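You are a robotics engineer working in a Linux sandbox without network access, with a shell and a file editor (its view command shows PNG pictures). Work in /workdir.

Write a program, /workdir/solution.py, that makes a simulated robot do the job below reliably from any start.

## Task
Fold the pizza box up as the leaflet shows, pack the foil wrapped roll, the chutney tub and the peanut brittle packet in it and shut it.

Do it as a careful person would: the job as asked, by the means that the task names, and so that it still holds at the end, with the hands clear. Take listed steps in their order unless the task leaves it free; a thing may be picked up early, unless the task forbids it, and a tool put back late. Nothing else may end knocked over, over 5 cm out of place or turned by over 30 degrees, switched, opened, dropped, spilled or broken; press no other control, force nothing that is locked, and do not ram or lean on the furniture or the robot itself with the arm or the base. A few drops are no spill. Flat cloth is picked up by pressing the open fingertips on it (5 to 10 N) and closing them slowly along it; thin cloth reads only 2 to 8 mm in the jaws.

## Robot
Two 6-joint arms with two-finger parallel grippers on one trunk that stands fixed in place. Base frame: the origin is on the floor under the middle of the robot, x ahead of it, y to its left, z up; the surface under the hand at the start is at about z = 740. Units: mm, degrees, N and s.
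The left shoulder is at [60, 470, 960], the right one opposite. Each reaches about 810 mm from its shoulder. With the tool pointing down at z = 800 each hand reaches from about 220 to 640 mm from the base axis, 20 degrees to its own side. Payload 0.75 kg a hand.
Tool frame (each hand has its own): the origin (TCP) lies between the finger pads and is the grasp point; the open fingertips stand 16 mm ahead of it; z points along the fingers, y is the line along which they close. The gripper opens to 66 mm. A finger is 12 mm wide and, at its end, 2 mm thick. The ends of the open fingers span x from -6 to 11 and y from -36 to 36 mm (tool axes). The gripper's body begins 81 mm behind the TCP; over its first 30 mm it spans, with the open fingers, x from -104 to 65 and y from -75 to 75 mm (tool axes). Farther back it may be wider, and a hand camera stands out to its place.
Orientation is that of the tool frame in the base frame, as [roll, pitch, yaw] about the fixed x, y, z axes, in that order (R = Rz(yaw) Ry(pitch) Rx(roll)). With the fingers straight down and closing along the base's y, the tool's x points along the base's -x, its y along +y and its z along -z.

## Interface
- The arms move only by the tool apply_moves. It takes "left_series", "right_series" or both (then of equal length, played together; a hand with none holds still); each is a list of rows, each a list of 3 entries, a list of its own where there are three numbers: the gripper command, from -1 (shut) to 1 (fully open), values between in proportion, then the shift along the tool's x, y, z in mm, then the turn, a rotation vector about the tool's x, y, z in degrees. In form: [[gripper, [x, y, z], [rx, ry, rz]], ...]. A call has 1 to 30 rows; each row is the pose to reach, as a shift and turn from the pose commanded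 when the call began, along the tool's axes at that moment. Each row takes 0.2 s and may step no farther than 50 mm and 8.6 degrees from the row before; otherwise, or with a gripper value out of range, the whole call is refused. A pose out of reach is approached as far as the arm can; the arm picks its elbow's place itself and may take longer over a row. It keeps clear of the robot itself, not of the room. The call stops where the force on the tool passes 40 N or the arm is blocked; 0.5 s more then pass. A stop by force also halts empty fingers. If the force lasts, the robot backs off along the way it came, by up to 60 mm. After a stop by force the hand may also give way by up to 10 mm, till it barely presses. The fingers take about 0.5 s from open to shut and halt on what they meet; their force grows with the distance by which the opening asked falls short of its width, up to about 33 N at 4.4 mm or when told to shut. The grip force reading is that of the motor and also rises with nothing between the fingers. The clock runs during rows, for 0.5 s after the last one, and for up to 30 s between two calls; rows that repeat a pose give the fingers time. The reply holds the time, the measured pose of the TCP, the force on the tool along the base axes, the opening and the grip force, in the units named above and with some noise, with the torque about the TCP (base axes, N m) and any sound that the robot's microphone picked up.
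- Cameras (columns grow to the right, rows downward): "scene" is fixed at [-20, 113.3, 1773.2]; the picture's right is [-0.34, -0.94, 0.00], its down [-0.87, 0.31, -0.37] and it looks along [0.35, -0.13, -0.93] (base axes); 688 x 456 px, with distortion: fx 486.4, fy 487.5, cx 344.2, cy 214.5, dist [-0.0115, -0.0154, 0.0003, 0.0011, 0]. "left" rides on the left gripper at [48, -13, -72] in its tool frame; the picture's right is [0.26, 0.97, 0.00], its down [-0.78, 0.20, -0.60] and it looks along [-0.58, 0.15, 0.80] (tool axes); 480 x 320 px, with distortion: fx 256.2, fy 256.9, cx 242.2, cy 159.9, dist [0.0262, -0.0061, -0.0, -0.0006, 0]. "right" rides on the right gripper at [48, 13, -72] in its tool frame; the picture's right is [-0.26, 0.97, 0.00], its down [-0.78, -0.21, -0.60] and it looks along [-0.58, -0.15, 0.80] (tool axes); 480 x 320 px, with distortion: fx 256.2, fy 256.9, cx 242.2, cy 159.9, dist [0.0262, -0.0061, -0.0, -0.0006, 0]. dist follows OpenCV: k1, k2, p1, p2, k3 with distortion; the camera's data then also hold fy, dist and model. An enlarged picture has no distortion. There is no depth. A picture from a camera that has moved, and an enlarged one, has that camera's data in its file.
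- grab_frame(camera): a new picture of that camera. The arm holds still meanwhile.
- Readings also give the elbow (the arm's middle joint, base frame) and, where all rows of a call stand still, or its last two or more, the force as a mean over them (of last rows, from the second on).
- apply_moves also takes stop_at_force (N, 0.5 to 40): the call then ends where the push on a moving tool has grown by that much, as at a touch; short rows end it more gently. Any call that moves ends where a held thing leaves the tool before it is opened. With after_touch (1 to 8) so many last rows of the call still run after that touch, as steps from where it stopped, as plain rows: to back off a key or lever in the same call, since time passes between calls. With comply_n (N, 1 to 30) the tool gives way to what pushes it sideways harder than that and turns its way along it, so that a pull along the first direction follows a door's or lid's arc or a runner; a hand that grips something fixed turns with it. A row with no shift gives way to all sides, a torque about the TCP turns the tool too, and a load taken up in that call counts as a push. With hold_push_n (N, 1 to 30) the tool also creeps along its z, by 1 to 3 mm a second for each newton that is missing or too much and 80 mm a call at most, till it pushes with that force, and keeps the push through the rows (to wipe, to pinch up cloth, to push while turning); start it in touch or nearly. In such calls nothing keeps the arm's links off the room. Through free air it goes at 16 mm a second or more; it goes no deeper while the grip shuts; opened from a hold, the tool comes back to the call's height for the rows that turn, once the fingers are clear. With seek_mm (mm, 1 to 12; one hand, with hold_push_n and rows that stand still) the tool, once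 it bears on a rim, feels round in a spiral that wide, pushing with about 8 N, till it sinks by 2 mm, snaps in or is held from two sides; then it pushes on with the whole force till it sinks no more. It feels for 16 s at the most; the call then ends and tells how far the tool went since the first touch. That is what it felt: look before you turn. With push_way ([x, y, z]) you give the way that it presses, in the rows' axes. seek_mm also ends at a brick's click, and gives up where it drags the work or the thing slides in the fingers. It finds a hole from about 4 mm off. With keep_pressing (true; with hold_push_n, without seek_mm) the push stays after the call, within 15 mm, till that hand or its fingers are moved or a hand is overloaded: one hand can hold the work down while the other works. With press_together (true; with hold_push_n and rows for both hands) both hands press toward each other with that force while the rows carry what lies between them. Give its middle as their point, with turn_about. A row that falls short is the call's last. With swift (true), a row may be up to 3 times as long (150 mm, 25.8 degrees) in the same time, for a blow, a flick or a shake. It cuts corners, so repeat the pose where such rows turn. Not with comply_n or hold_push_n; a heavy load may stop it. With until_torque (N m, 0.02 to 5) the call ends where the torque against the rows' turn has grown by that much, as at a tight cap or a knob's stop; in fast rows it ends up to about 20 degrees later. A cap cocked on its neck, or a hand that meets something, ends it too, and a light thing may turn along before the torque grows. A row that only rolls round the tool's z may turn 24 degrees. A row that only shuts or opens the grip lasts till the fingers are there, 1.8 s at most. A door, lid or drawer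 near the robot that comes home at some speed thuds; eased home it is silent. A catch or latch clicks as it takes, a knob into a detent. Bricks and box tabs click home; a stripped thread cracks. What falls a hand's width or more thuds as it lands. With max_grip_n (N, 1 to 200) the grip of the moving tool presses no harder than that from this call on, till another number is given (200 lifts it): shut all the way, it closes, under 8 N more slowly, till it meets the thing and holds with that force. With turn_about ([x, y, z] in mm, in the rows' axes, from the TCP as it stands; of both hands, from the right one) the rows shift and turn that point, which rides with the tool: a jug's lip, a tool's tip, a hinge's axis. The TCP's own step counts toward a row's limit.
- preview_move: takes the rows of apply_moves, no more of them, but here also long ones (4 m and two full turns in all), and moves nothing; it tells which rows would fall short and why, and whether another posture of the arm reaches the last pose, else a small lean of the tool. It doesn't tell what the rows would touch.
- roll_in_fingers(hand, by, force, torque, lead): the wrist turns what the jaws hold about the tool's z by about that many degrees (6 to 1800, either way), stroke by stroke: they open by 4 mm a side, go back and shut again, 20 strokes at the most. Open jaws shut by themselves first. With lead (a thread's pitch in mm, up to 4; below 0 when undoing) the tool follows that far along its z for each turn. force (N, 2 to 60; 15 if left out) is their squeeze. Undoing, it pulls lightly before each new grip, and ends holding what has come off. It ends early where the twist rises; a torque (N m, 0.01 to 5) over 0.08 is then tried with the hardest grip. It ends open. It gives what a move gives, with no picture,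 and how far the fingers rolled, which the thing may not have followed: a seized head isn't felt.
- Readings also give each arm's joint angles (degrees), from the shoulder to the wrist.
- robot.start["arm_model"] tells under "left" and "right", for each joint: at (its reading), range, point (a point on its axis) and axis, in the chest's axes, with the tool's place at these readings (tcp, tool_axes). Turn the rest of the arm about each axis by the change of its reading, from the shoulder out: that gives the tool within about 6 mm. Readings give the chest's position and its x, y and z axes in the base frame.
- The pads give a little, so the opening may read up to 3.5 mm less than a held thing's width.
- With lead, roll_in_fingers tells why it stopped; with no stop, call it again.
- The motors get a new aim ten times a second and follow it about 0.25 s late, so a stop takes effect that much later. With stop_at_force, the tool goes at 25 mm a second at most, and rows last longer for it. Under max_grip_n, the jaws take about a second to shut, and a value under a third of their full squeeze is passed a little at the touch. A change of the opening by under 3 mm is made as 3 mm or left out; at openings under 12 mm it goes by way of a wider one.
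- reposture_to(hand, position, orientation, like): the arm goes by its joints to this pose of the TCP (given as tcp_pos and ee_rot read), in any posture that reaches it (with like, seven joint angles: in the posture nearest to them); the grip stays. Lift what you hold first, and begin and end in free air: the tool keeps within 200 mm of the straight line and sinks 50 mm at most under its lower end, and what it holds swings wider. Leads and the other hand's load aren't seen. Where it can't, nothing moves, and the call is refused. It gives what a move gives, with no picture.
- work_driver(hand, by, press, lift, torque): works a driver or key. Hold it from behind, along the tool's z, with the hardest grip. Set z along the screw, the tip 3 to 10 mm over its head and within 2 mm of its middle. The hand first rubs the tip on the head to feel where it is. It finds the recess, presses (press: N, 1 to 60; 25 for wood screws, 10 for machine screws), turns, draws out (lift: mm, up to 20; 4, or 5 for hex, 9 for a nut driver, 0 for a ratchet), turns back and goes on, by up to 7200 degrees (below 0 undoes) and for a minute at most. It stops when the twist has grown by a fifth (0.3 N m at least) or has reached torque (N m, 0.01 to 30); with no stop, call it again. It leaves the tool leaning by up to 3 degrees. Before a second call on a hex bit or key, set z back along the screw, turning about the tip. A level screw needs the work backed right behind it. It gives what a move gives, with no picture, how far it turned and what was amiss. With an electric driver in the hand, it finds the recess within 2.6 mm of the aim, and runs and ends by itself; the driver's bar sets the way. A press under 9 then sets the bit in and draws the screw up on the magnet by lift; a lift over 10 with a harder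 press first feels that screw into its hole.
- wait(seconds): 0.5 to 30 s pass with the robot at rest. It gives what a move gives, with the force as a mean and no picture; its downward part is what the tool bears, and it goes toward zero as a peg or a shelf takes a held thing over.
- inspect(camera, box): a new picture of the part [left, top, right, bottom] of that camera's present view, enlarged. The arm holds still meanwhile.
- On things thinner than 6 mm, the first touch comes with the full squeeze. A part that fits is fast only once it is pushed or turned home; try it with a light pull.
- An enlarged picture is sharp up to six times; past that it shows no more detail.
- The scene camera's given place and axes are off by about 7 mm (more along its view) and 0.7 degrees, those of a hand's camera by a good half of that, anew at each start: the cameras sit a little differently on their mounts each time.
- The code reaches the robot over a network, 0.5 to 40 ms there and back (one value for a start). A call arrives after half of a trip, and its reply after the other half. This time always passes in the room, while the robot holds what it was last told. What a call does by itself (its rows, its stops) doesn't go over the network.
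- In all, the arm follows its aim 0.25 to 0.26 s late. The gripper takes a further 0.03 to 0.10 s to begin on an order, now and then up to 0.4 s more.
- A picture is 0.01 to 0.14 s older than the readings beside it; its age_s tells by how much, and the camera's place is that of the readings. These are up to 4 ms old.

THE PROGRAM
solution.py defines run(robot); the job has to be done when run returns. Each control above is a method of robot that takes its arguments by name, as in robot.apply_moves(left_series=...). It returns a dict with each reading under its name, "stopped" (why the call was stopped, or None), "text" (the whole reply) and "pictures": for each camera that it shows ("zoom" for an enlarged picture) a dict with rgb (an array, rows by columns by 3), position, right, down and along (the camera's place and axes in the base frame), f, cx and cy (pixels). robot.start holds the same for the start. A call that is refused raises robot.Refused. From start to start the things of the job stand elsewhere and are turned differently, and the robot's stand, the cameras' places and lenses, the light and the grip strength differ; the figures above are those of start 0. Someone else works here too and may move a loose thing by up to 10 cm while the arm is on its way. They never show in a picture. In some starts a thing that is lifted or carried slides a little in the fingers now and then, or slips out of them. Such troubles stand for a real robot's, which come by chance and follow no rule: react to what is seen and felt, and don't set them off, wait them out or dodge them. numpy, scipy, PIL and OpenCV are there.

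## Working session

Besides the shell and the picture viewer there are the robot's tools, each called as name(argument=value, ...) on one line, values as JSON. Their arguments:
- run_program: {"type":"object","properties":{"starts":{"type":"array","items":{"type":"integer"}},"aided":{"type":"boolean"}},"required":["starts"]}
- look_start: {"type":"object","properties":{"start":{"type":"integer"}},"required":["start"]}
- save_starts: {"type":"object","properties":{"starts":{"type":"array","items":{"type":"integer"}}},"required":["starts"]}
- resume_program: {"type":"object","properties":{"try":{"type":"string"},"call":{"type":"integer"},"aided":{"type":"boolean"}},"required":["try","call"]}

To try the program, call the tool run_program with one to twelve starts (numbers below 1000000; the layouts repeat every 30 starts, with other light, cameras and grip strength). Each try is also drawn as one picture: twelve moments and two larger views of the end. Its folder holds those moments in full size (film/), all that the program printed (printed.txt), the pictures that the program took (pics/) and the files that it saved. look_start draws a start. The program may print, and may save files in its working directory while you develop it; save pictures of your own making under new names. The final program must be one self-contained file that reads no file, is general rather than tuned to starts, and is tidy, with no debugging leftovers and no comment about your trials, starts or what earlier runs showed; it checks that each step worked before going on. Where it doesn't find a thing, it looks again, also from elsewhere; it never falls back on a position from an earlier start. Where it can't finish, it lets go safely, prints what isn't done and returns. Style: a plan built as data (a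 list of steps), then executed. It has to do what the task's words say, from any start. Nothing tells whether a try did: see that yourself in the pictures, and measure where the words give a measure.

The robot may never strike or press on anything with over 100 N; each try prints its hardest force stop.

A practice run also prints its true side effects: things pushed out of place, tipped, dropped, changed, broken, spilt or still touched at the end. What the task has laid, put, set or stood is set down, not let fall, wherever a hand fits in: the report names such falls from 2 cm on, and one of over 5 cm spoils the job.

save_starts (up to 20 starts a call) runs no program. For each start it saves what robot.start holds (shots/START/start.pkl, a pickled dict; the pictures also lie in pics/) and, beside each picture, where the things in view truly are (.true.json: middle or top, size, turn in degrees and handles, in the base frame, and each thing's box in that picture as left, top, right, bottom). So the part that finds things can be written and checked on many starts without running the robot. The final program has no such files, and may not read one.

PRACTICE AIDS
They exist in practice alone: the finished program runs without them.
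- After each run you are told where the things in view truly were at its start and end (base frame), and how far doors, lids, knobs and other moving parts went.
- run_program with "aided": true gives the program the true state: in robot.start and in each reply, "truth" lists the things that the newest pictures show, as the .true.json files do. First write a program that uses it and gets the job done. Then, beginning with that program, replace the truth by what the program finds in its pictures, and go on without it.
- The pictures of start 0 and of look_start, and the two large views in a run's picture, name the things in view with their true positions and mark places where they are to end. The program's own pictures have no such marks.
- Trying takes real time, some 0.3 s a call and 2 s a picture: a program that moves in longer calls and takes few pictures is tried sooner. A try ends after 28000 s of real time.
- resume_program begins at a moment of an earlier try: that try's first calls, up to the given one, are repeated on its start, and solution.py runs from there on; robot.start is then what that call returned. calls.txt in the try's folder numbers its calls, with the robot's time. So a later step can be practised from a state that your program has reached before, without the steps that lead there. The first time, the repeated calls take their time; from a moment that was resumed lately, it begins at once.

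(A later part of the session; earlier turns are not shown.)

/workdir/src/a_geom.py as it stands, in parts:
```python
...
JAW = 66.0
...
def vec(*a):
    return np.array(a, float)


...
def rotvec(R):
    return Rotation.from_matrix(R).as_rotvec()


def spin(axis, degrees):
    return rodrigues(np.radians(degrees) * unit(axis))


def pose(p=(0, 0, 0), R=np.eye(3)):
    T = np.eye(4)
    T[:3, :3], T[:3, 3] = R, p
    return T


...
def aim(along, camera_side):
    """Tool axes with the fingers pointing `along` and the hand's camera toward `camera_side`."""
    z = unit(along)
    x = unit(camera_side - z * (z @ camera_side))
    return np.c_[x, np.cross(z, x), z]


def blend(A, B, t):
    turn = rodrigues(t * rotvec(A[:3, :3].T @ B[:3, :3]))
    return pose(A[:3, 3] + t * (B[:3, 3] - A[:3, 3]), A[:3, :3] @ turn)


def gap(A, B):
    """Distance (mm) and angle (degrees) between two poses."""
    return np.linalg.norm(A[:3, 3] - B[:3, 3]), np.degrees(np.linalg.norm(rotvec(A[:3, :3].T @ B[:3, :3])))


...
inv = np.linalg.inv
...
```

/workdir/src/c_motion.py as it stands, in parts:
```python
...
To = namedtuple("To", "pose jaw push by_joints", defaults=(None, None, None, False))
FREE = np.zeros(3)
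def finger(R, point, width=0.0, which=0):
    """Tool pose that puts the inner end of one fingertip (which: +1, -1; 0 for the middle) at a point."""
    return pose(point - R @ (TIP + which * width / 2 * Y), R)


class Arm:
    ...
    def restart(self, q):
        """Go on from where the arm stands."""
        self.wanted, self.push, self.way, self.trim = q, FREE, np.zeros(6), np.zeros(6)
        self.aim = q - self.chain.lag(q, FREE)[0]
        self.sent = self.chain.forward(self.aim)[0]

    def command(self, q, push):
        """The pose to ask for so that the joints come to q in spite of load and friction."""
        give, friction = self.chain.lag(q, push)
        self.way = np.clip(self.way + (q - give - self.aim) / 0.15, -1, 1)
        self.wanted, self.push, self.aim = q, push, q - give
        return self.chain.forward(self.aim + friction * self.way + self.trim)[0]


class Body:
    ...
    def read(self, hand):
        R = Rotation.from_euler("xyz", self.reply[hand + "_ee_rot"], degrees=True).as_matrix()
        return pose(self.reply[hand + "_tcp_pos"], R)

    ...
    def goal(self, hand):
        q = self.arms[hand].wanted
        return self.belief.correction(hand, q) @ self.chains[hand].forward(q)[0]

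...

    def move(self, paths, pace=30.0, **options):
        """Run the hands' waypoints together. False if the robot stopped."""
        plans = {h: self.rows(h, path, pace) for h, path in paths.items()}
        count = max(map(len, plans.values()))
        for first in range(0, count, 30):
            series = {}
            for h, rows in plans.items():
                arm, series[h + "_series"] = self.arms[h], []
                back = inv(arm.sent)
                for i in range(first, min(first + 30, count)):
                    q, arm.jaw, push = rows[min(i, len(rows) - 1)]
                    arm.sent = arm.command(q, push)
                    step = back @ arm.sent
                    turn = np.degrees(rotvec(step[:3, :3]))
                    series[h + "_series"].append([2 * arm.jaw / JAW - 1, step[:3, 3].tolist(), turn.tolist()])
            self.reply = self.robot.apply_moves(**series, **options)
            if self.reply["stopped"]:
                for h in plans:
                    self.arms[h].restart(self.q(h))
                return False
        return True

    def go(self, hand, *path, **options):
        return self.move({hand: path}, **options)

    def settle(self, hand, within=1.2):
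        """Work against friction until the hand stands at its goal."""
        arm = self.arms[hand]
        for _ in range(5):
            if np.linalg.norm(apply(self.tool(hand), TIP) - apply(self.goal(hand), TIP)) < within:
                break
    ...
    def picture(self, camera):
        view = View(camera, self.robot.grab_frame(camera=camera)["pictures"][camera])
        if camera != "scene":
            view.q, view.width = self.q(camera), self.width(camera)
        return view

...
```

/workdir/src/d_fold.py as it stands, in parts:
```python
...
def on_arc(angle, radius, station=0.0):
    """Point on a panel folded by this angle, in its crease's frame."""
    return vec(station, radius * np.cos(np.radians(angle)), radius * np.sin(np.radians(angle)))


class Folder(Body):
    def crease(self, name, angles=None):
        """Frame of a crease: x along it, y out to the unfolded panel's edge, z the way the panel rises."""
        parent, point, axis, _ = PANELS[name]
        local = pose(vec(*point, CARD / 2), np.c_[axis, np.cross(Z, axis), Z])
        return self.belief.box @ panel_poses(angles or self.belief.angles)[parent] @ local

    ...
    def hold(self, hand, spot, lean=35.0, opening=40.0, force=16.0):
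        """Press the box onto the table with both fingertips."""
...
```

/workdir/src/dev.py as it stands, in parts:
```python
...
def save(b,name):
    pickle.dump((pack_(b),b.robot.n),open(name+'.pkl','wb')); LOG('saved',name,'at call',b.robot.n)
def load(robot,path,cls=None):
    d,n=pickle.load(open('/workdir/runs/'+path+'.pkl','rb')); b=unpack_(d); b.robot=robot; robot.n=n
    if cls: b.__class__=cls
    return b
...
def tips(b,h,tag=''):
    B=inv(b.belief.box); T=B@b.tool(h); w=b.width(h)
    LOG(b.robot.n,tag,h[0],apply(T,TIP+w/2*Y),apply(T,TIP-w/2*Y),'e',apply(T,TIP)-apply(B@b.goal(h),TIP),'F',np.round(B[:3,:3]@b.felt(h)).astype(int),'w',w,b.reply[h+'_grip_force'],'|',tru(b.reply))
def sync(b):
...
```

```bash
cd /workdir && cat src/d_fold.py src/dev.py exp.py mk.sh
```

```text
# ---------------------------------------------------------------- folding

def on_arc(angle, radius, station=0.0):
    """Point on a panel folded by this angle, in its crease's frame."""
    return vec(station, radius * np.cos(np.radians(angle)), radius * np.sin(np.radians(angle)))


class Folder(Body):
    def crease(self, name, angles=None):
        """Frame of a crease: x along it, y out to the unfolded panel's edge, z the way the panel rises."""
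        parent, point, axis, _ = PANELS[name]
        local = pose(vec(*point, CARD / 2), np.c_[axis, np.cross(Z, axis), Z])
        return self.belief.box @ panel_poses(angles or self.belief.angles)[parent] @ local

    def lift_edge(self, hand, name, station, length, camera_side, lean=0.0, rise=52.0):
        """Prise a flat panel off the table: one fingertip stands by its crease, the other rolls its edge up."""
        F = self.crease(name)
        R = spin(Y, lean) @ aim(-Z, X * np.sign(F[:3, 0] @ camera_side))
        inner = -np.sign(R[1, 1])

        def at(tilt, out, height=0.0):
            """The inner fingertip `out` from the crease, the outer one on the panel's edge."""
            span = np.hypot(length * np.cos(np.radians(tilt)) - out, length * np.sin(np.radians(tilt)))
            return F @ finger(spin(X, tilt) @ R, vec(station, out, height + CARD / 2), span, inner), span

        def slant():
            return np.degrees(np.arcsin(-inner * self.tool(hand)[2, 1]))

        level, out = -2.4, -6.0
        over = pose(F[:3, 1] * 3.5)
        self.go(hand, To(over @ at(level, out, 70)[0], length + 13, by_joints=True), To(over @ at(level, out, 8)[0]))
        self.settle(hand)
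        self.go(hand, To(over @ at(level, out)[0]), To(push=-7 * Z), pace=6)
        tips(self, hand, 'touch')
        self.go(hand, To(*at(level, out)), To(), To(push=-24 * Z - 5 * F[:3, 1]), pace=6)
        tips(self, hand, 'press')
        for _ in range(3):
            if abs(slant() + 2.4) < 0.35:
                break
            level -= slant() + 2.4
            self.go(hand, To(at(level, out)[0]))
            tips(self, hand, 'tilt')
        self.go(hand, To(jaw=0), max_grip_n=10)
        tips(self, hand, 'shut')
        for tilt in (5, 12, 20, 28, 36, rise):
            self.go(hand, To(at(tilt, out)[0]), pace=6)
            tips(self, hand, tilt)
        self.go(hand, To(push=FREE), To(at(rise, -5, 4)[0], JAW), To(), To(at(rise, -25, 40)[0]), To(at(0, -10, 70)[0]), max_grip_n=200)
        tips(self, hand, 'off')

    def hold(self, hand, spot, lean=35.0, opening=40.0, force=16.0):
        """Press the box onto the table with both fingertips."""
        side = Y if hand == "left" else -Y
        R = aim(-Z - side * np.tan(np.radians(lean)), side)
        B = self.belief.box
        self.go(hand, To(B @ finger(R, vec(*spot, 90)), opening, by_joints=True), To(B @ finger(R, vec(*spot, 12))))
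        self.go(hand, To(B @ finger(R, vec(*spot, 5))), To(push=-force * Z), pace=6)
        tips(self, hand, 'hold')

    def sweep(self, hand, name, station, length, start, end, camera_side, lean=0.0):
        """Fold a raised panel on with the inner face of one finger."""
        F = self.crease(name)
        R = spin(Y, lean) @ aim(-Z, X * np.sign(F[:3, 0] @ camera_side))
        outer = np.sign(R[1, 1])

        def at(angle, out=0.0, up=0.0):
            edge = on_arc(angle, length, station)
            tip = on_arc(angle, length - 14, station) if angle > 90 else edge - Z * np.clip(edge[2] - 4, 0, 14)
            return F @ finger(R, tip + on_arc(angle - 90, CARD / 2) + vec(0, out, up), JAW, outer)

        self.go(hand, To(at(start, 7, 70), JAW, by_joints=True), To(at(start, 7)))
        for angles in np.array_split(np.arange(end, start, -5)[::-1], 2):
            self.go(hand, *[To(at(angle)) for angle in angles], pace=8)
            tips(self, hand, angles[-1])
        self.go(hand, To(at(end - 40, 8)), To(at(end - 40, 8, 70)))
        tips(self, hand, 'off')

# ---- dev helpers
import pickle, os
np.set_printoptions(precision=1,suppress=True,linewidth=200)
TN={'right side':'near side','left side':'far side','front wall':'front','wall top':'top','inner wall':'inner','back wall':'back','lid':'lid','right front ear':'near front ear','left front ear':'far front ear','right back ear':'near back ear','left back ear':'far back ear','left lid wing':'far wing','right lid wing':'near wing','lid flap':'flap'}
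def short(n): return ''.join(w[0] for w in n.split()) if ' ' in n else n
def truth(r):
    t=r.get('truth'); t=t['things'] if isinstance(t,dict) else t
    return {o['name']:o for o in t or []}
def tru(r):
    T=truth(r); s=''
    if 'pizza box' in T: b=T['pizza box']; s=f"box {[int(v) for v in b['centre']]} {(b['yaw'])%360-180:.0f} t{b['tilt']} "
    return s+' '.join(f"{short(v)}={T['pizza box '+k]['now']:.0f}" for k,v in TN.items() if 'pizza box '+k in T and abs(T['pizza box '+k]['now'])>0.5)
def LOG(*a):
    with open('log.txt','a') as f: print(*a,file=f)
class Rec:
    def __init__(s,robot): s.robot=robot; s.start=robot.start; s.Refused=robot.Refused; s.calls=[]; s.n=0; s.body=None
    def __getattr__(s,name):
        def f(**kw):
            r=getattr(s.robot,name)(**kw); s.n+=1; s.last=r
            s.calls.append((name,kw,{k:v for k,v in r.items() if k!='pictures'}))
            if r.get('stopped'): LOG('STOP',s.n,r['stopped'])
            extra=[l for l in r['text'].split('\n') if not l.startswith(('left','right','chest','time_s','taken')) and 'times; it has' not in l and not l.startswith('stop')]
            if extra: LOG('TEXT',s.n,extra)
            return r
        return f
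def show(b,h,tag=''):
    B=inv(b.belief.box); p=apply(B@b.tool(h),TIP); g=apply(B@b.goal(h),TIP)
    LOG(b.robot.n,tag,h[0],'tip',p,'err',p-g,'F',B[:3,:3]@b.reply[h+'_contact_force'],'w',b.width(h),b.reply[h+'_grip_force'],'|',tru(b.reply))
def est(b):
    x=b.belief.x[Belief.BOX]; return f"est {x[:3]} {np.degrees(x[5]):.1f} "+' '.join(f"{short(k)}={v:.0f}~{b.belief.doubt(k):.0f}" for k,v in b.belief.angles.items() if abs(v)>1)
def overlay(belief,view,k=1):
    im=cv2.resize(view.rgb[...,::-1],None,fx=k,fy=k,interpolation=cv2.INTER_CUBIC); M=inv(belief.eye(view))@belief.box
    for (n,v),T in zip(PANELS.items(),panel_poses(belief.angles).values()):
        for poly in [v[3]]+(SLOTS if n=='floor' else []):
            poly=np.array(poly); P=np.vstack([np.linspace(a,b,12) for a,b in zip(poly,np.roll(poly,-1,0))])
            Q=apply(M@T,np.c_[P,np.full(len(P),CARD)]); ok=(Q[:,2]>10)&(np.linalg.norm(Q[:,:2],axis=1)<1.5*Q[:,2]); uv=(view.pixels(Q)+.5)*k-.5
            for i in range(0,len(P)-1):
                if ok[i] and ok[i+1]: cv2.line(im,tuple((uv[i]*16).astype(int).tolist()),tuple((uv[i+1]*16).astype(int).tolist()),(0,255,0),1,cv2.LINE_AA,4)
    return im
def pack_(o):
    if type(o).__name__ in KL: return ('@',type(o).__name__,pack_({k:v for k,v in o.__dict__.items() if k!='robot'}))
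    if isinstance(o,dict): return {k:pack_(v) for k,v in o.items() if k!='pictures'}
    return o
def unpack_(o):
    if isinstance(o,tuple) and len(o)==3 and isinstance(o[0],str) and o[0]=='@': c=globals()[o[1]]; x=c.__new__(c); x.__dict__.update(unpack_(o[2])); return x
    if isinstance(o,dict): return {k:unpack_(v) for k,v in o.items()}
    return o
KL=('Body','Folder','Packer','Arm','Chain','Belief','View')
def save(b,name):
    pickle.dump((pack_(b),b.robot.n),open(name+'.pkl','wb')); LOG('saved',name,'at call',b.robot.n)
def load(robot,path,cls=None):
    d,n=pickle.load(open('/workdir/runs/'+path+'.pkl','rb')); b=unpack_(d); b.robot=robot; robot.n=n
    if cls: b.__class__=cls
    return b
def run(robot):
    r=Rec(robot)
    try: main(r)
    except Exception:
        import traceback; LOG(traceback.format_exc()); print(traceback.format_exc()[-300:])
    pickle.dump(r.calls,open('calls.pkl','wb'))
def cal(b):
    robot=b.robot; bel=b.belief
    T=truth(robot.start)['pizza box']
    bel.reset(bel.BOX,[*T['centre'][:2],TABLE,0,0,np.radians(T['yaw']%360-180)],[10,10,.2,.001,.001,.05])
    b.move(dict(left=[To(pose([350,400,1050],DOWN))],right=[To(pose([400,-600,1050],DOWN))]))
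    v=b.enlarged(apply(bel.box,[[x,y,0] for x in (-135,135) for y in (-345,195)])); LOG('scene',bel.see_box(v,25),est(b))
    for h,s in (('left',1),('right',-1)):
        for p,R in (([330,20*s,920],spin(Z,-60*s)@DOWN),([330,20*s,850],spin(X,-25*s)@spin(Z,-90*s)@DOWN),([310,0,830],spin(Y,-10)@DOWN),([400,20*s,830],spin(X,-20*s)@spin(Z,-150*s)@DOWN)):
            b.go(h,To(pose(p,R)),To()); v=b.picture(h)
            LOG(h,'%.2f %.2f'%(bel.see_fingers(v,b.read(h)),bel.see_box(v,30)),b.tool(h)[:3,3]-p,b.arms[h].wanted-b.q(h),est(b))
        b.go(h,To(pose([350,250*s,950],spin(Z,-90*s)@DOWN)))
def tips(b,h,tag=''):
    B=inv(b.belief.box); T=B@b.tool(h); w=b.width(h)
    LOG(b.robot.n,tag,h[0],apply(T,TIP+w/2*Y),apply(T,TIP-w/2*Y),'e',apply(T,TIP)-apply(B@b.goal(h),TIP),'F',np.round(B[:3,:3]@b.felt(h)).astype(int),'w',w,b.reply[h+'_grip_force'],'|',tru(b.reply))
def sync(b):
    T=truth(b.reply); bel=b.belief
    if 'pizza box' in T:
        o=T['pizza box']; off=getattr(b,'off',None); x=np.r_[o['centre'][:2],np.radians(o['yaw']%360-180)]
        if off is None: b.off=off=bel.x[[42,43,47]]-x
        bel.x[[42,43,47]]=x+off
    for k,v in TN.items():
        if 'pizza box '+k in T: bel.expect(v,T['pizza box '+k]['now'],1)
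def main(robot):
    b=load(robot,'021_start28/sides'); bel=b.belief; sync(b); h='right'
    b.go('left',To(push=FREE),To(pose(30*Z)@b.goal('left')))
    b.hold('left',(15,40),45,opening=60,force=24); sync(b)
    F=b.crease('near side'); R=spin(Y,-35)@aim(-Z,X*np.sign(F[:3,0]@-Y)); outer=np.sign(R[1,1])
    def at(a,r=40,up=0): return F@finger(R,on_arc(a,r,-15)+on_arc(a-90,2)+vec(0,0,up),40,outer)
    b.go(h,To(at(45,46,60),40,by_joints=True),To(at(45,46))); tips(b,h)
    for a in (90,110,130,150,170,180,190,200,210):
        b.go(h,To(at(a-10)),To(at(a)),pace=8); tips(b,h,a)
    b.picture('left'); b.picture('scene')
    b.go(h,*[To(at(a)) for a in (170,140,110,80,60)],To(at(60,46,50)),pace=12); tips(b,h,'off')
    robot.wait(seconds=10); b.picture('scene'); tips(b,'right')
    save(b,'sides')
cd /workdir; cat src/[a-c]_*.py $(ls src/d_*.py src/e_*.py 2>/dev/null) src/dev.py ${1:-exp.py} > solution.py; python3 -m py_compile solution.py
```

```bash
cd /workdir && cat src/b_vision.py; cat mont.py; ls runs tmp | head -80; nproc
```

```text
# ---------------------------------------------------------------- pictures

def sample(image, uv):
    return map_coordinates(image, uv.T[::-1], order=1, mode="nearest")


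class View:
    """One picture with its camera's data. Edge points are kept undistorted, about the picture's centre."""

    def __init__(self, camera, picture):
        self.camera, self.rgb, self.f = camera, picture["rgb"], picture["f"]
        self.K = np.array([[self.f, 0, picture["cx"]], [0, picture.get("fy", self.f), picture["cy"]], [0, 0, 1.0]])
        self.dist = np.array(picture.get("dist", np.zeros(5)), float)
        axes = np.c_[picture["right"], picture["down"], picture["along"]]
        self.given = pose(picture["position"], Rotation.from_matrix(axes).as_matrix())
        self.smooth = cv2.GaussianBlur(self.rgb.astype(np.float32), (0, 0), 0.7)
        self.warmth = (self.smooth[..., 0] - self.smooth[..., 2]) / (self.smooth.sum(2) + 20)
        self.q = self.width = None

    def ideal(self, uv):
        if not len(uv):
            return np.zeros((0, 2))
        return cv2.undistortPoints(np.asarray(uv, float).reshape(-1, 1, 2), self.K, self.dist).reshape(-1, 2) * self.f

    def pixels(self, in_camera):
        points = np.asarray(in_camera, float).reshape(-1, 1, 3)
        return cv2.projectPoints(points, np.zeros(3), np.zeros(3), self.K, self.dist)[0].reshape(-1, 2)

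    def card_outline(self):
        """Points where brown card borders on the blue table, with outward normals."""
        red, warmth = self.smooth[..., 0], self.warmth
        tint = red - self.smooth[..., 2]
        found = []
        for across, (a, b) in enumerate(((tint[:-1], tint[1:]), (tint[:, :-1], tint[:, 1:]))):
            v, u = np.nonzero(a * b < 0)
            t = a[v, u] / (a[v, u] - b[v, u])
            found.append(np.c_[u + t * across, v + t * (1 - across)])
        uv = np.vstack(found)
        gy, gx = np.gradient(cv2.GaussianBlur(np.clip(warmth, -0.12, 0.12), (0, 0), 1.2))
        n = -np.c_[sample(gx, uv), sample(gy, uv)]
        n /= np.linalg.norm(n, axis=1)[:, None] + 1e-9
        brown = (warmth > 0.1) & (warmth < 0.3)
        card_red = np.median(red[brown]) if brown.any() else 255
        good = (np.maximum(sample(warmth, uv - 2 * n), sample(warmth, uv - 3.5 * n)) > 0.085)
        good &= np.minimum(sample(warmth, uv + 2 * n), sample(warmth, uv + 3.5 * n)) < -0.07
        good &= (sample(warmth, uv - 5 * n) < 0.33) & (sample(red, uv - 5 * n) > 0.45 * card_red)
        return self.ideal(uv[good]), n[good]

    def dark_outline(self):
        """Points where something black borders on anything lighter, with outward normals."""
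        light = self.smooth.sum(2) + 20
        level = np.log(light)
        v, u = np.nonzero(cv2.Canny(np.clip((level - 3) * 60, 0, 255).astype(np.uint8), 25, 60, L2gradient=True))
        gy, gx = np.gradient(level)
        uv, n = np.c_[u, v].astype(float), np.c_[gx[v, u], gy[v, u]]
        n /= np.linalg.norm(n, axis=1)[:, None] + 1e-9
        dark, bright = sample(light, uv - 4 * n), sample(light, uv + 4 * n)
        good = (bright > 1.6 * dark) & (dark < 0.5 * np.percentile(light, 85))
        uv, n, half = uv[good], n[good], (dark + bright)[good] / 2
        for _ in range(3):
            slope = np.maximum(sample(light, uv + n / 2) - sample(light, uv - n / 2), 1)
            uv = uv + n * np.clip((half - sample(light, uv)) / slope, -1, 1)[:, None]
        return self.ideal(uv), n


def project_edges(points, tangents, f):
    """Ideal pixels and picture normals of edge points given in the camera's frame."""
    xy = points[:, :2] / np.maximum(points[:, 2:], 1)
    way = tangents[:, :2] - xy * tangents[:, 2:]
    way /= np.linalg.norm(way, axis=1)[:, None] + 1e-9
    return xy * f, np.c_[way[:, 1], -way[:, 0]]


def finger_edges(width):
    """Points and tangents along the outline of both fingertips, tool frame."""
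    points, tangents = [], []
    for s in (1, -1):
        y = width / 2 + 0.1
        for a, b in (((7.2, y + 2.86, 16), (13.5, y + 14.9, -14)), ((-1.5, y, 16), (6.5, y, 16)),
                     ((-2.3, y, 16), (-14.5, y + 3.5, -19))):
            a, b = vec(*a) * (1, s, 1), vec(*b) * (1, s, 1)
            points += [a + t * (b - a) for t in np.linspace(0.08, 0.92, 25)]
            tangents += [b - a] * 25
    return np.array(points), np.array(tangents)


def placed_edges(poses, which=slice(None)):
    T = np.array(list(poses.values()))[EDGE_OWNERS[which]]
    points = np.einsum("nij,nj->ni", T[:, :3, :3], EDGE_POINTS[which]) + T[:, :3, 3]
    return points, np.einsum("nij,nj->ni", T[:, :3, :3], EDGE_TANGENTS[which])


def silhouette(view, poses):
    """Edge points on the box's outer outline: indices, ideal pixels, outward normals. Poses: camera frame."""
    points, tangents = placed_edges(poses)
    xy, n = project_edges(points, tangents, view.f)
    border = 80
    origin = view.K[:2, 2] + border
    mask = np.zeros([2 * (size + 2 * border) for size in view.rgb.shape[:2]], np.uint8)

    def corners(name, outline, heights):
        P = apply(poses[name], [(x, y, z) for z in heights for x, y in outline])
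        return ((P[:, :2] / np.maximum(P[:, 2:], 10) * view.f + origin) * 32).clip(-1e7, 1e7).astype(np.int32)

    for name, panel in PANELS.items():
        if name == "inner":
            for z in (0, CARD / 2, CARD):
                cv2.fillPoly(mask, [corners(name, panel[3], [z])], 1, shift=4)
        else:
            cv2.fillConvexPoly(mask, cv2.convexHull(corners(name, panel[3], (0, CARD))), 1, shift=4)
        for slot in SLOTS if name == "floor" else ():
            cv2.fillConvexPoly(mask, corners(name, slot, [CARD / 2]), 0, shift=4)

    def bare(p):
        u, v = np.round((p + origin) * 2).clip(-1, 1e6).astype(int).T
        inside = (u >= 0) & (v >= 0) & (u < mask.shape[1]) & (v < mask.shape[0])
        return inside & (mask[v * inside, u * inside] == 0)

    ahead, behind = bare(xy + n), bare(xy - n)
    which = np.nonzero((ahead != behind) & (points[:, 2] > 15))[0]
    return which, xy[which], np.where(ahead[:, None], n, -n)[which]


def pair(xy, n, other_xy, other_n, radius):
    """For each edge point the nearest like-facing other one, and whether it is near enough."""
    weight = 2 * radius + 3
    far, nearest = cKDTree(np.c_[other_xy, weight * other_n]).query(np.c_[xy, weight * n])
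    return nearest, far < 2.5 * radius + 3


def pixel_slopes(points, n, f):
    """How far an edge moves along its normal for each mm that its point moves in the camera's frame."""
    return np.c_[n, -(n * points[:, :2]).sum(1) / points[:, 2]] * f / points[:, 2:]


class Belief:
    """Joint estimate, with covariance, of the arms' and cameras' errors, the box's pose and its crease angles."""
    JOINTS = {"left": slice(0, 6), "right": slice(6, 12)}
    FOOT = {"left": slice(12, 18), "right": slice(18, 24)}
    MOUNT = {"left": slice(24, 30), "right": slice(30, 36), "scene": slice(36, 42)}
    BOX = slice(42, 48)
    FOLDS = slice(48, 48 + len(CREASES))
    JITTER = slice(FOLDS.stop, FOLDS.stop + 6)

    def __init__(self, chains):
        self.chains = chains
        self.x = np.zeros(self.JITTER.stop)
        joints, foot = [1.0, 1.0, 1.2, 2.5, 2.5, 2.5], [1.5] * 3 + [0.003] * 3
        mount, scene = [3, 3, 4] + [0.005] * 3, [6, 6, 12] + [0.012] * 3
        spread = joints * 2 + foot * 2 + mount * 2 + scene + [1] * 6 + [0.1] * len(CREASES) + [1] * 6
        self.P = np.diag(np.square(spread))

    def reset(self, part, value, spread):
        """Forget what is known about a part of the state and start it anew."""
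        self.x[part] = value
        self.P[part, :] = 0
        self.P[:, part] = 0
        self.P[part, part] = np.diag(np.square(np.broadcast_to(spread, self.x[part].shape)))

    def loosen(self, shift, turn):
        """The box may have slid on the table."""
        self.P[self.BOX, self.BOX] += np.diag(np.square([shift, shift, 0.1, 0.001, 0.001, np.radians(turn)]))

    def expect(self, crease, angle, spread):
        i = self.FOLDS.start + CREASES.index(crease)
        self.reset(slice(i, i + 1), angle, spread)

    @property
    def box(self):
        b = self.x[self.BOX]
        return pose(b[:3], rodrigues([b[3], b[4], 0]) @ rodrigues(b[5] * Z))

    @property
    def angles(self):
        return dict(zip(CREASES, self.x[self.FOLDS]))

    def doubt(self, crease):
        i = self.FOLDS.start + CREASES.index(crease)
        return np.sqrt(self.P[i, i])

    def foot(self, hand):
        shoulder = pose(self.chains[hand].points[1])
        return shoulder @ nudge(self.x[self.FOOT[hand]]) @ inv(shoulder)

    def correction(self, hand, q):
        """Turns a pose as read at joint readings q into the true one."""
        chain = self.chains[hand]
        return self.foot(hand) @ chain.forward(q + self.x[self.JOINTS[hand]])[0] @ inv(chain.forward(q)[0])

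    def joints_for(self, hand, goal, q):
        """Joint readings near q at which the tool truly stands at the goal, or None."""
        offsets = self.x[self.JOINTS[hand]]
        true = self.chains[hand].solve(inv(self.foot(hand)) @ goal, q + offsets)
        return None if true is None else true - offsets

    def eye(self, view):
        """True pose of the camera that took a picture."""
        T = view.given @ nudge(self.x[self.MOUNT[view.camera]]) @ nudge(self.x[self.JITTER])
        return T if view.camera == "scene" else self.correction(view.camera, view.q) @ T

    def eye_slopes(self, view):
        """Shift and turn of the camera, in its own axes, for each entry of the state."""
        G = np.zeros((6, len(self.x)))
        G[:, self.MOUNT[view.camera]] = G[:, self.JITTER] = np.eye(6)
        if view.camera != "scene":
            T = self.eye(view)
            _, points, axes = self.chains[view.camera].forward(view.q)
            back = np.kron(np.eye(2), T[:3, :3].T)
            G[:, self.JOINTS[view.camera]] = back @ np.radians(np.c_[np.cross(axes, T[:3, 3] - points), axes]).T
            lever = np.cross(np.eye(3), T[:3, 3] - points[1]).T
            G[:, self.FOOT[view.camera]] = back @ np.block([[np.eye(3), lever], [np.zeros((3, 3)), np.eye(3)]])
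        return G

    def refine(self, measure, radii):
        """Robust Gauss-Newton update; measure(radius) gives misses (px), their slopes and their noise."""
        x0, prior, H = self.x.copy(), inv(self.P), None
        for radius in radii:
            miss, J, noise = measure(radius)
            if len(miss) < 12:
                self.x = x0
                return np.zeros(0)
            w = 1 / (1 + (2 * miss / radius) ** 2) / np.maximum(noise, 2 * radius) ** 2
            H = J.T @ (J * w[:, None]) + prior
            self.x = self.x - np.linalg.solve(H, J.T @ (w * miss) + prior @ (self.x - x0))
        self.P = inv(H)
        return miss

    def see_fingers(self, view, tool):
        """Learn how a hand's camera sits on its mount from its own fingertips. `tool` is the pose as read."""
        seen, facing = view.dark_outline()
        if len(seen) < 50:
            return 0.0
        points, tangents = finger_edges(view.width)
        middles = np.c_[np.full(len(points), 2), np.sign(points[:, 1]) * (view.width / 2 + 3), np.zeros(len(points))]

        def measure(radius):
            T = inv(view.given @ nudge(self.x[self.MOUNT[view.camera]])) @ tool
            P = apply(T, points)
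            xy, n = project_edges(P, tangents @ T[:3, :3].T, view.f)
            n *= np.sign(((xy - project_edges(apply(T, middles), P, view.f)[0]) * n).sum(1))[:, None]
            nearest, good = pair(xy, n, seen, facing, radius)
            slopes = pixel_slopes(P, n, view.f)
            J = np.zeros((len(P), len(self.x)))
            J[:, self.MOUNT[view.camera]] = -np.c_[slopes, np.cross(P, slopes)]
            return ((xy - seen[nearest]) * n).sum(1)[good], J[good], 3.0

        return np.sum(np.abs(self.refine(measure, (25, 15, 10, 6, 4, 2, 1.5, 1.5))) < 0.8) / len(points)

    def see_box(self, view, reach):
        """Fit the box to a picture, searching `reach` mm wide. Gives the share of the outline that fits."""
        seen, facing = view.card_outline()
        if len(seen) < 30:
            return 0.0
        self.reset(self.JITTER, 0, [0.01] * 3 + [1e-5] * 3 if view.camera == "scene" else [0.5] * 3 + [0.003] * 3)
        scale = view.f / np.linalg.norm(self.eye(view)[:3, 3] - self.box[:3, 3])
        G = self.eye_slopes(view)

        def measure(radius):
            world = inv(self.eye(view))
            box = world @ self.box
            poses = {name: box @ T for name, T in panel_poses(self.angles).items()}
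            which, xy, n = silhouette(view, poses)
            if len(which) < 12:
                return [], None, None
            nearest, good = pair(seen, facing, xy, n, radius)
            which, xy, n = which[nearest[good]], xy[nearest[good]], n[nearest[good]]
            P = placed_edges(poses, which)[0]
            slopes = pixel_slopes(P, n, view.f)
            J = -np.c_[slopes, np.cross(P, slopes)] @ G
            J[:, self.BOX] = np.c_[slopes @ world[:3, :3], np.cross(P - box[:3, 3], slopes) @ world[:3, :3]]
            for i, crease in enumerate(CREASES):
                _, point, axis, _ = PANELS[crease]
                swing = np.cross(poses[crease][:3, :3] @ axis, P - apply(poses[crease], (*point, CARD / 2)))
                J[:, self.FOLDS.start + i] = np.radians((swing * slopes).sum(1)) * CARRIED[EDGE_OWNERS[which], i]
            return ((xy - seen[good]) * n).sum(1), J, 3.0 * max(1, scale)

        radii = [r for r in reach * scale * 0.7 ** np.arange(14) if r > 1.5] + [1.5] * 3
        miss = self.refine(measure, radii)
        return np.sum(np.abs(miss) < max(1.2, scale)) / len(seen)

import sys,glob,cv2,numpy as np
# usage: mont.py run cols width idx...
run=glob.glob(f'/workdir/runs/{sys.argv[1]}*')[0]; cols=int(sys.argv[2]); W=int(sys.argv[3])
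fs=sorted(glob.glob(run+'/pics/*.png'))
sel=sys.argv[4:]
if sel and sel[0] in('zoom','left','right','scene'):
    fs=[f for f in fs if f.endswith(sel[0]+'.png')]
    if len(sel)>1: fs=fs[slice(*[int(x) if x else None for x in sel[1].split(':')])]
elif sel: fs=[f for i in sel for f in fs if int(f.split('/')[-1].split('_')[0])==int(i)]
H=W*2//3; ims=[]
for f in fs:
    im=cv2.imread(f); k=min(W/im.shape[1],H/im.shape[0]); im=cv2.resize(im,None,fx=k,fy=k,interpolation=cv2.INTER_AREA if k<1 else cv2.INTER_CUBIC)
    o=np.zeros((H,W,3),np.uint8); o[:im.shape[0],:im.shape[1]]=im[:H,:W]
    o=(255*(o/255)**0.75).astype(np.uint8)
    cv2.putText(o,f.split('/')[-1][:-4],(3,14),0,0.45,(0,255,255),1); ims.append(o)
while len(ims)%cols: ims.append(np.zeros((H,W,3),np.uint8))
cv2.imwrite('/workdir/tmp/a.png',np.vstack([np.hstack(ims[i:i+cols]) for i in range(0,len(ims),cols)]))
print(len(fs))
runs:
003_start14
004_start11
005_start28
006_start12
006_start28
007_start28
008_start28
009_start28
010_start28
011_start21
011_start4
012_start28
013_start28
014_start28
015_start28
016_start28
017_start28
018_start28
019_start28
020_start28
021_start28
022_start28

tmp:
a.png
b.png
err1.py
fing.py
fing2.py
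fit1.py
geo.py
m0.png
m1.png
m2.png
rect.py
rect2.py
servo.py
servo2.py
st.py
stiff.py
top.py
top2.py
2
```

View /workdir/start0/pics/000_scene.png

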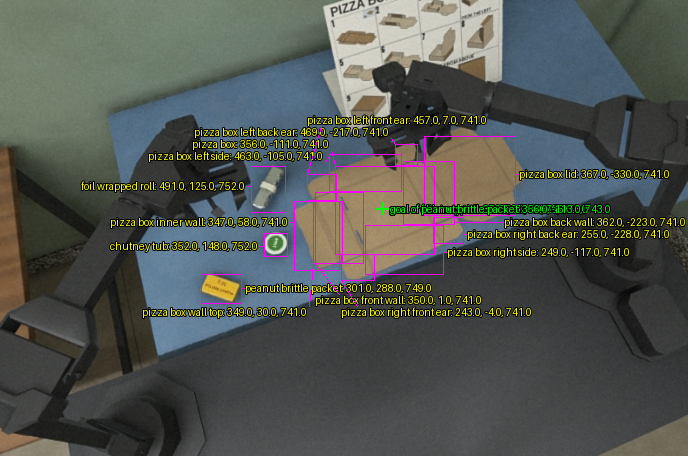

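```bash
cd /workdir && grep -h "STOP\|TEXT" runs/*/log.txt | cut -c1-420 | sort | uniq | tail -12; python3 - <<'E'
import re
s=open('src/c_motion.py').read()
old=s[s.index("    def move(self, paths"):s.index("    def go(self, hand")]
new='''    def move(self, paths, pace=30.0, **options):
        """Run the hands' waypoints together. False if the robot stopped."""
        plans = {h: self.rows(h, path, pace) for h, path in paths.items()}
        rows = [{h: (self.arms[h].sent, self.arms[h].jaw) for h in plans}]
        for i in range(max(map(len, plans.values()))):
            last, row = rows[-1], {}
            for h, plan in plans.items():
                q, jaw, push = plan[min(i, len(plan) - 1)]
                row[h] = self.arms[h].command(q, push), jaw
            n = int(max(np.max(np.divide(gap(last[h][0], row[h][0]), (48, 8.3))) for h in plans)) + 1
            rows += [{h: (blend(last[h][0], row[h][0], (k + 1) / n), row[h][1]) for h in plans} for k in range(n)]
        for first in range(1, len(rows), 30):
            series = {}
            for h in plans:
                arm, series[h + "_series"] = self.arms[h], []
                back = inv(arm.sent)
                for row in rows[first:first + 30]:
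                    arm.sent, arm.jaw = row[h]
                    step = back @ arm.sent
                    turn = np.degrees(rotvec(step[:3, :3]))
                    series[h + "_series"].append([2 * arm.jaw / JAW - 1, step[:3, 3].tolist(), turn.tolist()])
            self.reply = self.robot.apply_moves(**series, **options)
            if self.reply["stopped"]:
                for h in plans:
                    self.arms[h].restart(self.q(h))
                    self.arms[h].sent = self.read(h)
                return False
        return True

'''
s=s.replace(old,new)
open('src/c_motion.py','w').write(s)
E
sh mk.sh
```

```text
TEXT 56 ['stops so far: 5, the hardest at 43 N']
TEXT 57 ['stops so far: 5, the hardest at 43 N']
TEXT 58 ['stops so far: 5, the hardest at 43 N']
TEXT 59 ['stops so far: 6, the hardest at 43 N', 'stopped in row 4 (left hand): the force on the tool passed its limit at 40 N (the readings are from after the stop); the commanded pose is now the measured one']
TEXT 60 ['stops so far: 7, the hardest at 43 N', 'stopped in row 9 (left hand): the force on the tool passed its limit at 40 N (the readings are from after the stop); the commanded pose is now the measured one']
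TEXT 61 ['stops so far: 8, the hardest at 43 N', 'stopped in row 9 (left hand): the force on the tool passed its limit at 40 N (the readings are from after the stop); the commanded pose is now the measured one']
TEXT 62 ['stops so far: 8, the hardest at 43 N']
TEXT 63 ['stops so far: 9, the hardest at 43 N', 'stopped in row 3 (left hand): the force on the tool passed its limit at 40 N (the readings are from after the stop); the commanded pose is now the measured one']
TEXT 64 ['stops so far: 9, the hardest at 43 N']
TEXT 65 ['stops so far: 9, the hardest at 43 N']
TEXT 66 ['stops so far: 9, the hardest at 43 N']
TEXT 67 ['stops so far: 9, the hardest at 43 N']
```

resume_program(try="021_start28", call=81, aided=true)

```text
start 28: the program ran to its end; ended at 189 s after 18 calls; force stops 3, the hardest at 40 N; side effects: none; picture: runs/023_start28/film.png
truly, at the start (base frame, mm): pizza box middle [367.0, -97.0, 741.0], turned -177.0 degrees; foil wrapped roll middle [512.0, 101.0, 752.0], turned -179.0 degrees; pizza box inside top [367.0, -99.0, 743.0], turned -177.0 degrees; chutney tub middle [312.0, 158.0, 752.0], turned 116.0 degrees; peanut brittle packet middle [435.0, 197.0, 749.0], turned -162.0 degrees; pizza box right side middle [260.0, -103.0, 741.0], turned to -0.0 degrees (shut 90.0, open 0.0); pizza box back wall middle [374.0, -209.0, 741.0], turned to -0.0 degrees (shut 90.0, open 0.0); pizza box right back ear middle [267.0, -215.0, 741.0], turned to 0.0 degrees (shut 90.0, open 0.0); pizza box front wall middle [361.0, 15.0, 741.0], turned to -0.0 degrees (shut 90.0, open 0.0); pizza box left side middle [474.0, -91.0, 741.0], turned to -0.0 degrees (shut 90.0, open 0.0); pizza box right front ear middle [254.0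, 9.0, 741.0], turned to -0.0 degrees (shut 90.0, open 0.0); pizza box wall top middle [359.0, 44.0, 741.0], turned to -0.0 degrees (shut 90.0, open 0.0); pizza box left back ear middle [480.0, -202.0, 741.0], turned to 0.0 degrees (shut 90.0, open 0.0); pizza box inner wall middle [357.0, 73.0, 741.0], turned to -0.0 degrees (shut 90.0, open 0.0); pizza box lid middle [380.0, -316.0, 741.0], turned to 0.0 degrees (shut 90.0, open 0.0); pizza box left front ear middle [467.0, 22.0, 741.0], turned to -0.0 degrees (shut 90.0, open 0.0)
truly, at the end (base frame, mm): pizza box middle [387.0, -91.0, 742.0], turned -175.0 degrees; foil wrapped roll middle [512.0, 101.0, 752.0], turned -179.0 degrees; pizza box inside top [387.0, -93.0, 743.0], turned -175.0 degrees; chutney tub middle [312.0, 158.0, 752.0], turned 116.0 degrees; peanut brittle packet middle [435.0, 197.0, 749.0], turned -162.0 degrees; pizza box front wall middle [378.0, 21.0, 742.0], turned to 0.2 degrees (shut 90.0, open 0.0); pizza box right side middle [303.0, -98.0, 767.0], turned to 83.7 degrees (shut 90.0, open 0.0); pizza box wall top middle [376.0, 49.0, 742.0], turned to -0.1 degrees (shut 90.0, open 0.0); pizza box left side middle [485.0, -83.0, 761.0], turned to 48.9 degrees (shut 90.0, open 0.0); pizza box left front ear middle [476.0, 29.0, 761.0], turned to -0.1 degrees (shut 90.0, open 0.0); pizza box right front ear middle [284.0, 11.0, 766.0], turned to -19.7 degrees (shut 90.0, open 0.0); pizza box right back ear middle [303.0, -209.0, 766.0], turned to -19.9 degrees (shut 90.0, open 0.0); pizza box inner wall middle [373.0, 78.0, 742.0], turned to -0.1 degrees (shut 90.0, open 0.0); pizza box back wall middle [396.0, -203.0, 742.0], turned to -0.0 degrees (shut 90.0, open 0.0); pizza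 box left back ear middle [494.0, -195.0, 761.0], turned to 0.0 degrees (shut 90.0, open 0.0); pizza box right lid wing middle [309.0, -321.0, 742.0], turned to 0.0 degrees (shut 90.0, open 0.0)
truly, parts that move: pizza box right side turns from 90 (shut) to 0 (open) degrees: -0 at the start, -0 to 152.3 on the way, 83.7 at the end; pizza box back wall turns from 90 (shut) to 0 (open) degrees: -0 at the start, -0 to 0.2 on the way, -0 at the end; pizza box right back ear turns from 90 (shut) to 0 (open) degrees: 0 at the start, -46.2 to 0.1 on the way, -19.9 at the end; pizza box front wall turns from 90 (shut) to 0 (open) degrees: -0 at the start, -0 to 0.6 on the way, 0.2 at the end; pizza box left side turns from 90 (shut) to 0 (open) degrees: -0 at the start, -0 to 49.7 on the way, 48.9 at the end; pizza box right front ear turns from 90 (shut) to 0 (open) degrees: -0 at the start, -45.8 to -0 on the way, -19.7 at the end; pizza box wall top turns from 90 (shut) to 0 (open) degrees: -0 at the start, -0.1 to -0 on the way, -0.1 at the end; pizza box left back ear turns from 90 (shut) to 0 (open) degrees: 0 at the start, 0 to 0 on the way, 0 at the end
```

```bash
cd /workdir && cat $(ls -d runs/* | tail -1)/log.txt | cut -c1-260
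```

```text
84 hold l [42.6 33.1  5.3] [-17.5  33.4   5.4] e [-2.4 -6.7  0.4] F [ -8  25 -11] w 60.1 0.2 | box [366, -96, 741] 0 t0 ns=64 fs=50 front=1
85  r [-116.2  -12.3   36.1] [-76.3 -11.9  36. ] e [-0.8  2.9  3.5] F [ 12  17 -15] w 39.9 0.2 | box [366, -96, 741] 0 t0 ns=64 fs=50 front=1
86 90 r [-88.8 -14.1  41.9] [-48.7 -13.7  41.4] e [-5.3  1.1  0.2] F [ 7  2 -6] w 40.1 0.6 | box [366, -96, 741] 0 t0 ns=82 fs=50 front=1
87 110 r [-78.5 -12.8  40.7] [-38.2 -12.4  40.1] e [-8.7  2.4  0.7] F [ 7 -3 -7] w 40.3 1.2 | box [366, -96, 741] 0 t0 ns=96 fs=50 front=1
88 130 r [-65.6 -12.1  35.6] [-25.3 -11.6  35. ] e [-8.1  3.2  2. ] F [ 12   5 -11] w 40.3 1.2 | box [366, -96, 741] 0 t0 ns=118 fs=50 front=1
89 150 r [-55.  -12.   28.1] [-14.1 -11.7  27.2] e [-6.7  3.2  4.5] F [ 18  15 -20] w 40.9 2.5 | box [366, -96, 741] 0 t0 ns=138 fs=50 nfe=-6 nbe=-5
90 170 r [-53.9  -6.5  23.9] [-11.9  -6.2  22.8] e [-10.4   8.6  13.1] F [ 27  20 -38] w 42.0 6.0 | box [366, -96, 741] 0 t0 ns=144 fs=50 nfe=-20 nbe=-20
STOP 91 stopped in row 2 (right hand): the force on the tool passed its limit at 40 N (the readings are from after the stop); the commanded pose is now the measured one
91 180 r [-52.4  -4.3  22.6] [-11.9  -3.9  21.4] e [-0.3  0.  -0.4] F [0 0 0] w 40.5 1.9 | box [368, -95, 741] 0 t0 ns=147 fs=50 nfe=-32 nbe=-32
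STOP 92 stopped in row 4 (right hand): the force on the tool passed its limit at 40 N (the readings are from after the stop); the commanded pose is now the measured one
92 190 r [-41.5  -0.9  21.9] [-1.2 -1.2 22.1] e [-0.  -0.1  0.1] F [0 0 0] w 40.3 1.4 | box [377, -88, 741] 4 t0 ns=149 fs=49 nfe=-36 nbe=-36
93 200 r [-38.8   0.5  20.3] [ 2.4  0.2 21. ] e [ 5.1 15.3 31. ] F [ 17  18 -56] w 41.2 4.2 | box [378, -86, 741] 4 t0 ns=152 fs=49 nfe=-38 nbe=-38
STOP 94 stopped in row 2 (right hand): the force on the tool passed its limit at 40 N (the readings are from after the stop); the commanded pose is now the measured one
94 210 r [-38.    2.   20.7] [ 2.1  1.2 21.1] e [0.3 0.1 0. ] F [0 0 0] w 40.1 0.5 | box [380, -85, 741] 4 t0 ns=152 fs=49 front=1 nfe=-46 nbe=-46
97 off r [-104.4  -16.3   92.1] [-64.5 -16.1  92.7] e [ 1.8 -1.2  2.2] F [-3  1 -6] w 39.9 0.0 | box [387, -91, 742] 5 t0 ns=84 fs=49 nfe=-20 nbe=-20
99  r [-104.4  -16.3   92.1] [-64.5 -16.1  92.7] e [ 1.8 -1.2  2.2] F [-3  1 -6] w 39.9 0.0 | box [387, -91, 742] 5 t0 ns=84 fs=49 nfe=-20 nbe=-20
saved sides at call 99
```

```bash
cd /workdir
cat > exp.py <<'E'
def main(robot):
    b=load(robot,'021_start28/sides'); bel=b.belief; sync(b); h='right'
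    b.go('left',To(push=FREE),To(pose(30*Z)@b.goal('left')))
    b.hold('left',(15,40),45,opening=60,force=24); sync(b)
    F=b.crease('near side'); R=spin(Y,-35)@aim(-Z,X*np.sign(F[:3,0]@-Y)); outer=np.sign(R[1,1])
    def at(a,r=40,up=0): return F@finger(R,on_arc(a,r,-15)+on_arc(a-90,2)+vec(0,0,up),40,outer)
    b.go(h,To(at(45,46,60),40,by_joints=True),To(at(45,46))); tips(b,h)
    b.go(h,*[To(at(a)) for a in (70,90,110,125,142)],pace=8); tips(b,h)
    for i in range(3): b.reply=robot.wait(seconds=30); tips(b,h)
    b.go(h,*[To(at(a)) for a in (110,80,60)],To(at(60,46,50)),pace=12); tips(b,h,'off')
    b.go(h,To(at(45,46,60)),To(at(45,46))); tips(b,h)
    b.go(h,*[To(at(a)) for a in (70,90,110,125,142,160)],pace=8); tips(b,h)
    b.go(h,*[To(at(a)) for a in (140,110,80,60)],To(at(60,46,50)),pace=12); tips(b,h,'off')
    for i in range(2): b.reply=robot.wait(seconds=30); tips(b,h)
    b.picture('left'); b.picture('scene'); b.picture('right')
    save(b,'sides')
E
sh mk.sh
```

```text
(no output)
```

resume_program(try="021_start28", call=81, aided=true)

```text
start 28: the program ran to its end; ended at 330 s after 17 calls; force stops 0; side effects: snack box is still touched; picture: runs/024_start28/film.png
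truly, at the start (base frame, mm): pizza box middle [367.0, -97.0, 741.0], turned -177.0 degrees; foil wrapped roll middle [512.0, 101.0, 752.0], turned -179.0 degrees; pizza box inside top [367.0, -99.0, 743.0], turned -177.0 degrees; chutney tub middle [312.0, 158.0, 752.0], turned 116.0 degrees; peanut brittle packet middle [435.0, 197.0, 749.0], turned -162.0 degrees; pizza box right side middle [260.0, -103.0, 741.0], turned to -0.0 degrees (shut 90.0, open 0.0); pizza box back wall middle [374.0, -209.0, 741.0], turned to -0.0 degrees (shut 90.0, open 0.0); pizza box right back ear middle [267.0, -215.0, 741.0], turned to 0.0 degrees (shut 90.0, open 0.0); pizza box front wall middle [361.0, 15.0, 741.0], turned to -0.0 degrees (shut 90.0, open 0.0); pizza box left side middle [474.0, -91.0, 741.0], turned to -0.0 degrees (shut 90.0, open 0.0); pizza box right front ear middle [254.0, 9.0, 741.0], turned to -0.0 degrees (shut 90.0, open 0.0); pizza box wall top middle [359.0, 44.0, 741.0], turned to -0.0 degrees (shut 90.0, open 0.0); pizza box left back ear middle [480.0, -202.0, 741.0], turned to 0.0 degrees (shut 90.0, open 0.0); pizza box inner wall middle [357.0, 73.0, 741.0], turned to -0.0 degrees (shut 90.0, open 0.0); pizza box lid middle [380.0, -316.0, 741.0], turned to 0.0 degrees (shut 90.0, open 0.0); pizza box left front ear middle [467.0, 22.0, 741.0], turned to -0.0 degrees (shut 90.0, open 0.0)
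truly, at the end (base frame, mm): pizza box middle [367.0, -95.0, 741.0], turned 180.0 degrees; foil wrapped roll middle [512.0, 101.0, 752.0], turned -179.0 degrees; pizza box inside top [367.0, -97.0, 743.0], turned 180.0 degrees; chutney tub middle [312.0, 158.0, 752.0], turned 116.0 degrees; peanut brittle packet middle [435.0, 197.0, 749.0], turned -162.0 degrees; pizza box front wall middle [367.0, 17.0, 742.0], turned to 0.2 degrees (shut 90.0, open 0.0); pizza box right side middle [282.0, -95.0, 767.0], turned to 81.9 degrees (shut 90.0, open 0.0); pizza box left side middle [465.0, -95.0, 761.0], turned to 49.5 degrees (shut 90.0, open 0.0); pizza box wall top middle [367.0, 46.0, 742.0], turned to -0.1 degrees (shut 90.0, open 0.0); pizza box left front ear middle [465.0, 18.0, 761.0], turned to -0.1 degrees (shut 90.0, open 0.0); pizza box right front ear middle [282.0, 18.0, 767.0], turned to -0.6 degrees (shut 90.0, open 0.0); pizza box right back ear middle [282.0, -207.0, 767.0], turned to -0.6 degrees (shut 90.0, open 0.0); pizza box inner wall middle [367.0, 75.0, 742.0], turned to -0.0 degrees (shut 90.0, open 0.0); pizza box back wall middle [367.0, -207.0, 742.0], turned to 0.1 degrees (shut 90.0, open 0.0); pizza box left back ear middle [465.0, -207.0, 761.0], turned to 0.0 degrees (shut 90.0, open 0.0); pizza box right lid wing middle [270.0, -317.0, 742.0], turned to 0.0 degrees (shut 90.0, open 0.0)
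truly, parts that move: pizza box right side turns from 90 (shut) to 0 (open) degrees: -0 at the start, -0 to 140.7 on the way, 81.9 at the end; pizza box back wall turns from 90 (shut) to 0 (open) degrees: -0 at the start, -0 to 0.1 on the way, 0.1 at the end; pizza box right back ear turns from 90 (shut) to 0 (open) degrees: 0 at the start, -11.5 to 0.1 on the way, -0.6 at the end; pizza box front wall turns from 90 (shut) to 0 (open) degrees: -0 at the start, -0 to 0.6 on the way, 0.2 at the end; pizza box left side turns from 90 (shut) to 0 (open) degrees: -0 at the start, -0 to 49.7 on the way, 49.5 at the end; pizza box right front ear turns from 90 (shut) to 0 (open) degrees: -0 at the start, -11.5 to -0 on the way, -0.6 at the end; pizza box wall top turns from 90 (shut) to 0 (open) degrees: -0 at the start, -0.1 to -0 on the way, -0.1 at the end; pizza box left back ear turns from 90 (shut) to 0 (open) degrees: 0 at the start, 0 to 0 on the way, 0 at the end
```

```bash
cd /workdir && cat $(ls -d runs/* | tail -1)/log.txt | cut -c1-260; python3 mont.py 024 3 500
```

```text
84 hold l [42.7 33.1  5.3] [-17.4  33.1   5.3] e [-2.4 -6.9  0.3] F [-11  32  -9] w 60.1 0.2 | box [366, -97, 741] 0 t0 ns=64 fs=50 front=1
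85  r [-116.2  -12.4   36.3] [-76.3 -12.3  36.2] e [-0.8  2.6  3.7] F [ 14  22 -17] w 39.9 0.2 | box [366, -97, 741] 0 t0 ns=64 fs=50 front=1
86  r [-56.9 -12.1  30. ] [-16.6 -11.9  29.6] e [-5.5  3.   2.2] F [ 6 -2 -7] w 40.3 0.9 | box [366, -97, 741] 0 t0 ns=134 fs=50
87  r [-55.5 -11.1  29.4] [-15.  -10.7  29. ] e [-4.   4.1  1.6] F [ 5 -4 -4] w 40.5 2.4 | box [366, -96, 741] 0 t0 ns=136 fs=50 nfe=-3 nbe=-3
88  r [-55.  -10.6  29.3] [-14.7 -10.3  28.9] e [-3.6  4.6  1.5] F [ 5 -7 -2] w 40.3 1.2 | box [367, -95, 741] 0 t0 ns=136 fs=50 nfe=-3 nbe=-3
89  r [-54.8 -10.3  29.3] [-14.5 -10.   28.9] e [-3.4  4.9  1.5] F [ 4 -8 -1] w 40.3 1.2 | box [367, -95, 741] 0 t0 ns=136 fs=50 nfe=-3 nbe=-3
90 off r [-106.1  -16.    91.8] [-66.2 -16.2  91.4] e [ 0.1 -1.1  1.4] F [  5  10 -10] w 39.9 0.1 | box [367, -95, 741] 0 t0 ns=81 fs=50 nfe=-1 nbe=-1
91  r [-116.8  -13.7   35.4] [-76.9 -13.2  35.4] e [-1.4  1.6  2.9] F [  9  14 -15] w 39.9 0.1 | box [367, -95, 741] 0 t0 ns=81 fs=50 nfe=-1 nbe=-1
92  r [-52.  -11.6  27.4] [-10.5 -11.4  26.3] e [-6.6  3.5  9.9] F [ 26  29 -37] w 41.6 5.4 | box [367, -95, 741] 0 t0 ns=141 fs=50 nfe=-12 nbe=-12
93 off r [-107.3  -13.6   91.9] [-67.4 -13.6  91.7] e [-1.1  1.4  1.6] F [ 3  1 -3] w 39.9 0.1 | box [367, -95, 741] 0 t0 ns=82 fs=50 nfe=-1 nbe=-1
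94  r [-106.3  -12.1   96.1] [-66.4 -11.9  96.2] e [-0.1  3.   5.9] F [  5   5 -12] w 39.9 0.0 | box [367, -95, 741] 0 t0 ns=82 fs=50 nfe=-1 nbe=-1
95  r [-106.2  -11.3   97.6] [-66.3 -11.1  97.8] e [0.  3.8 7.4] F [  5   7 -15] w 39.9 0.1 | box [367, -95, 741] 0 t0 ns=82 fs=50 nfe=-1 nbe=-1
saved sides at call 98
4
```

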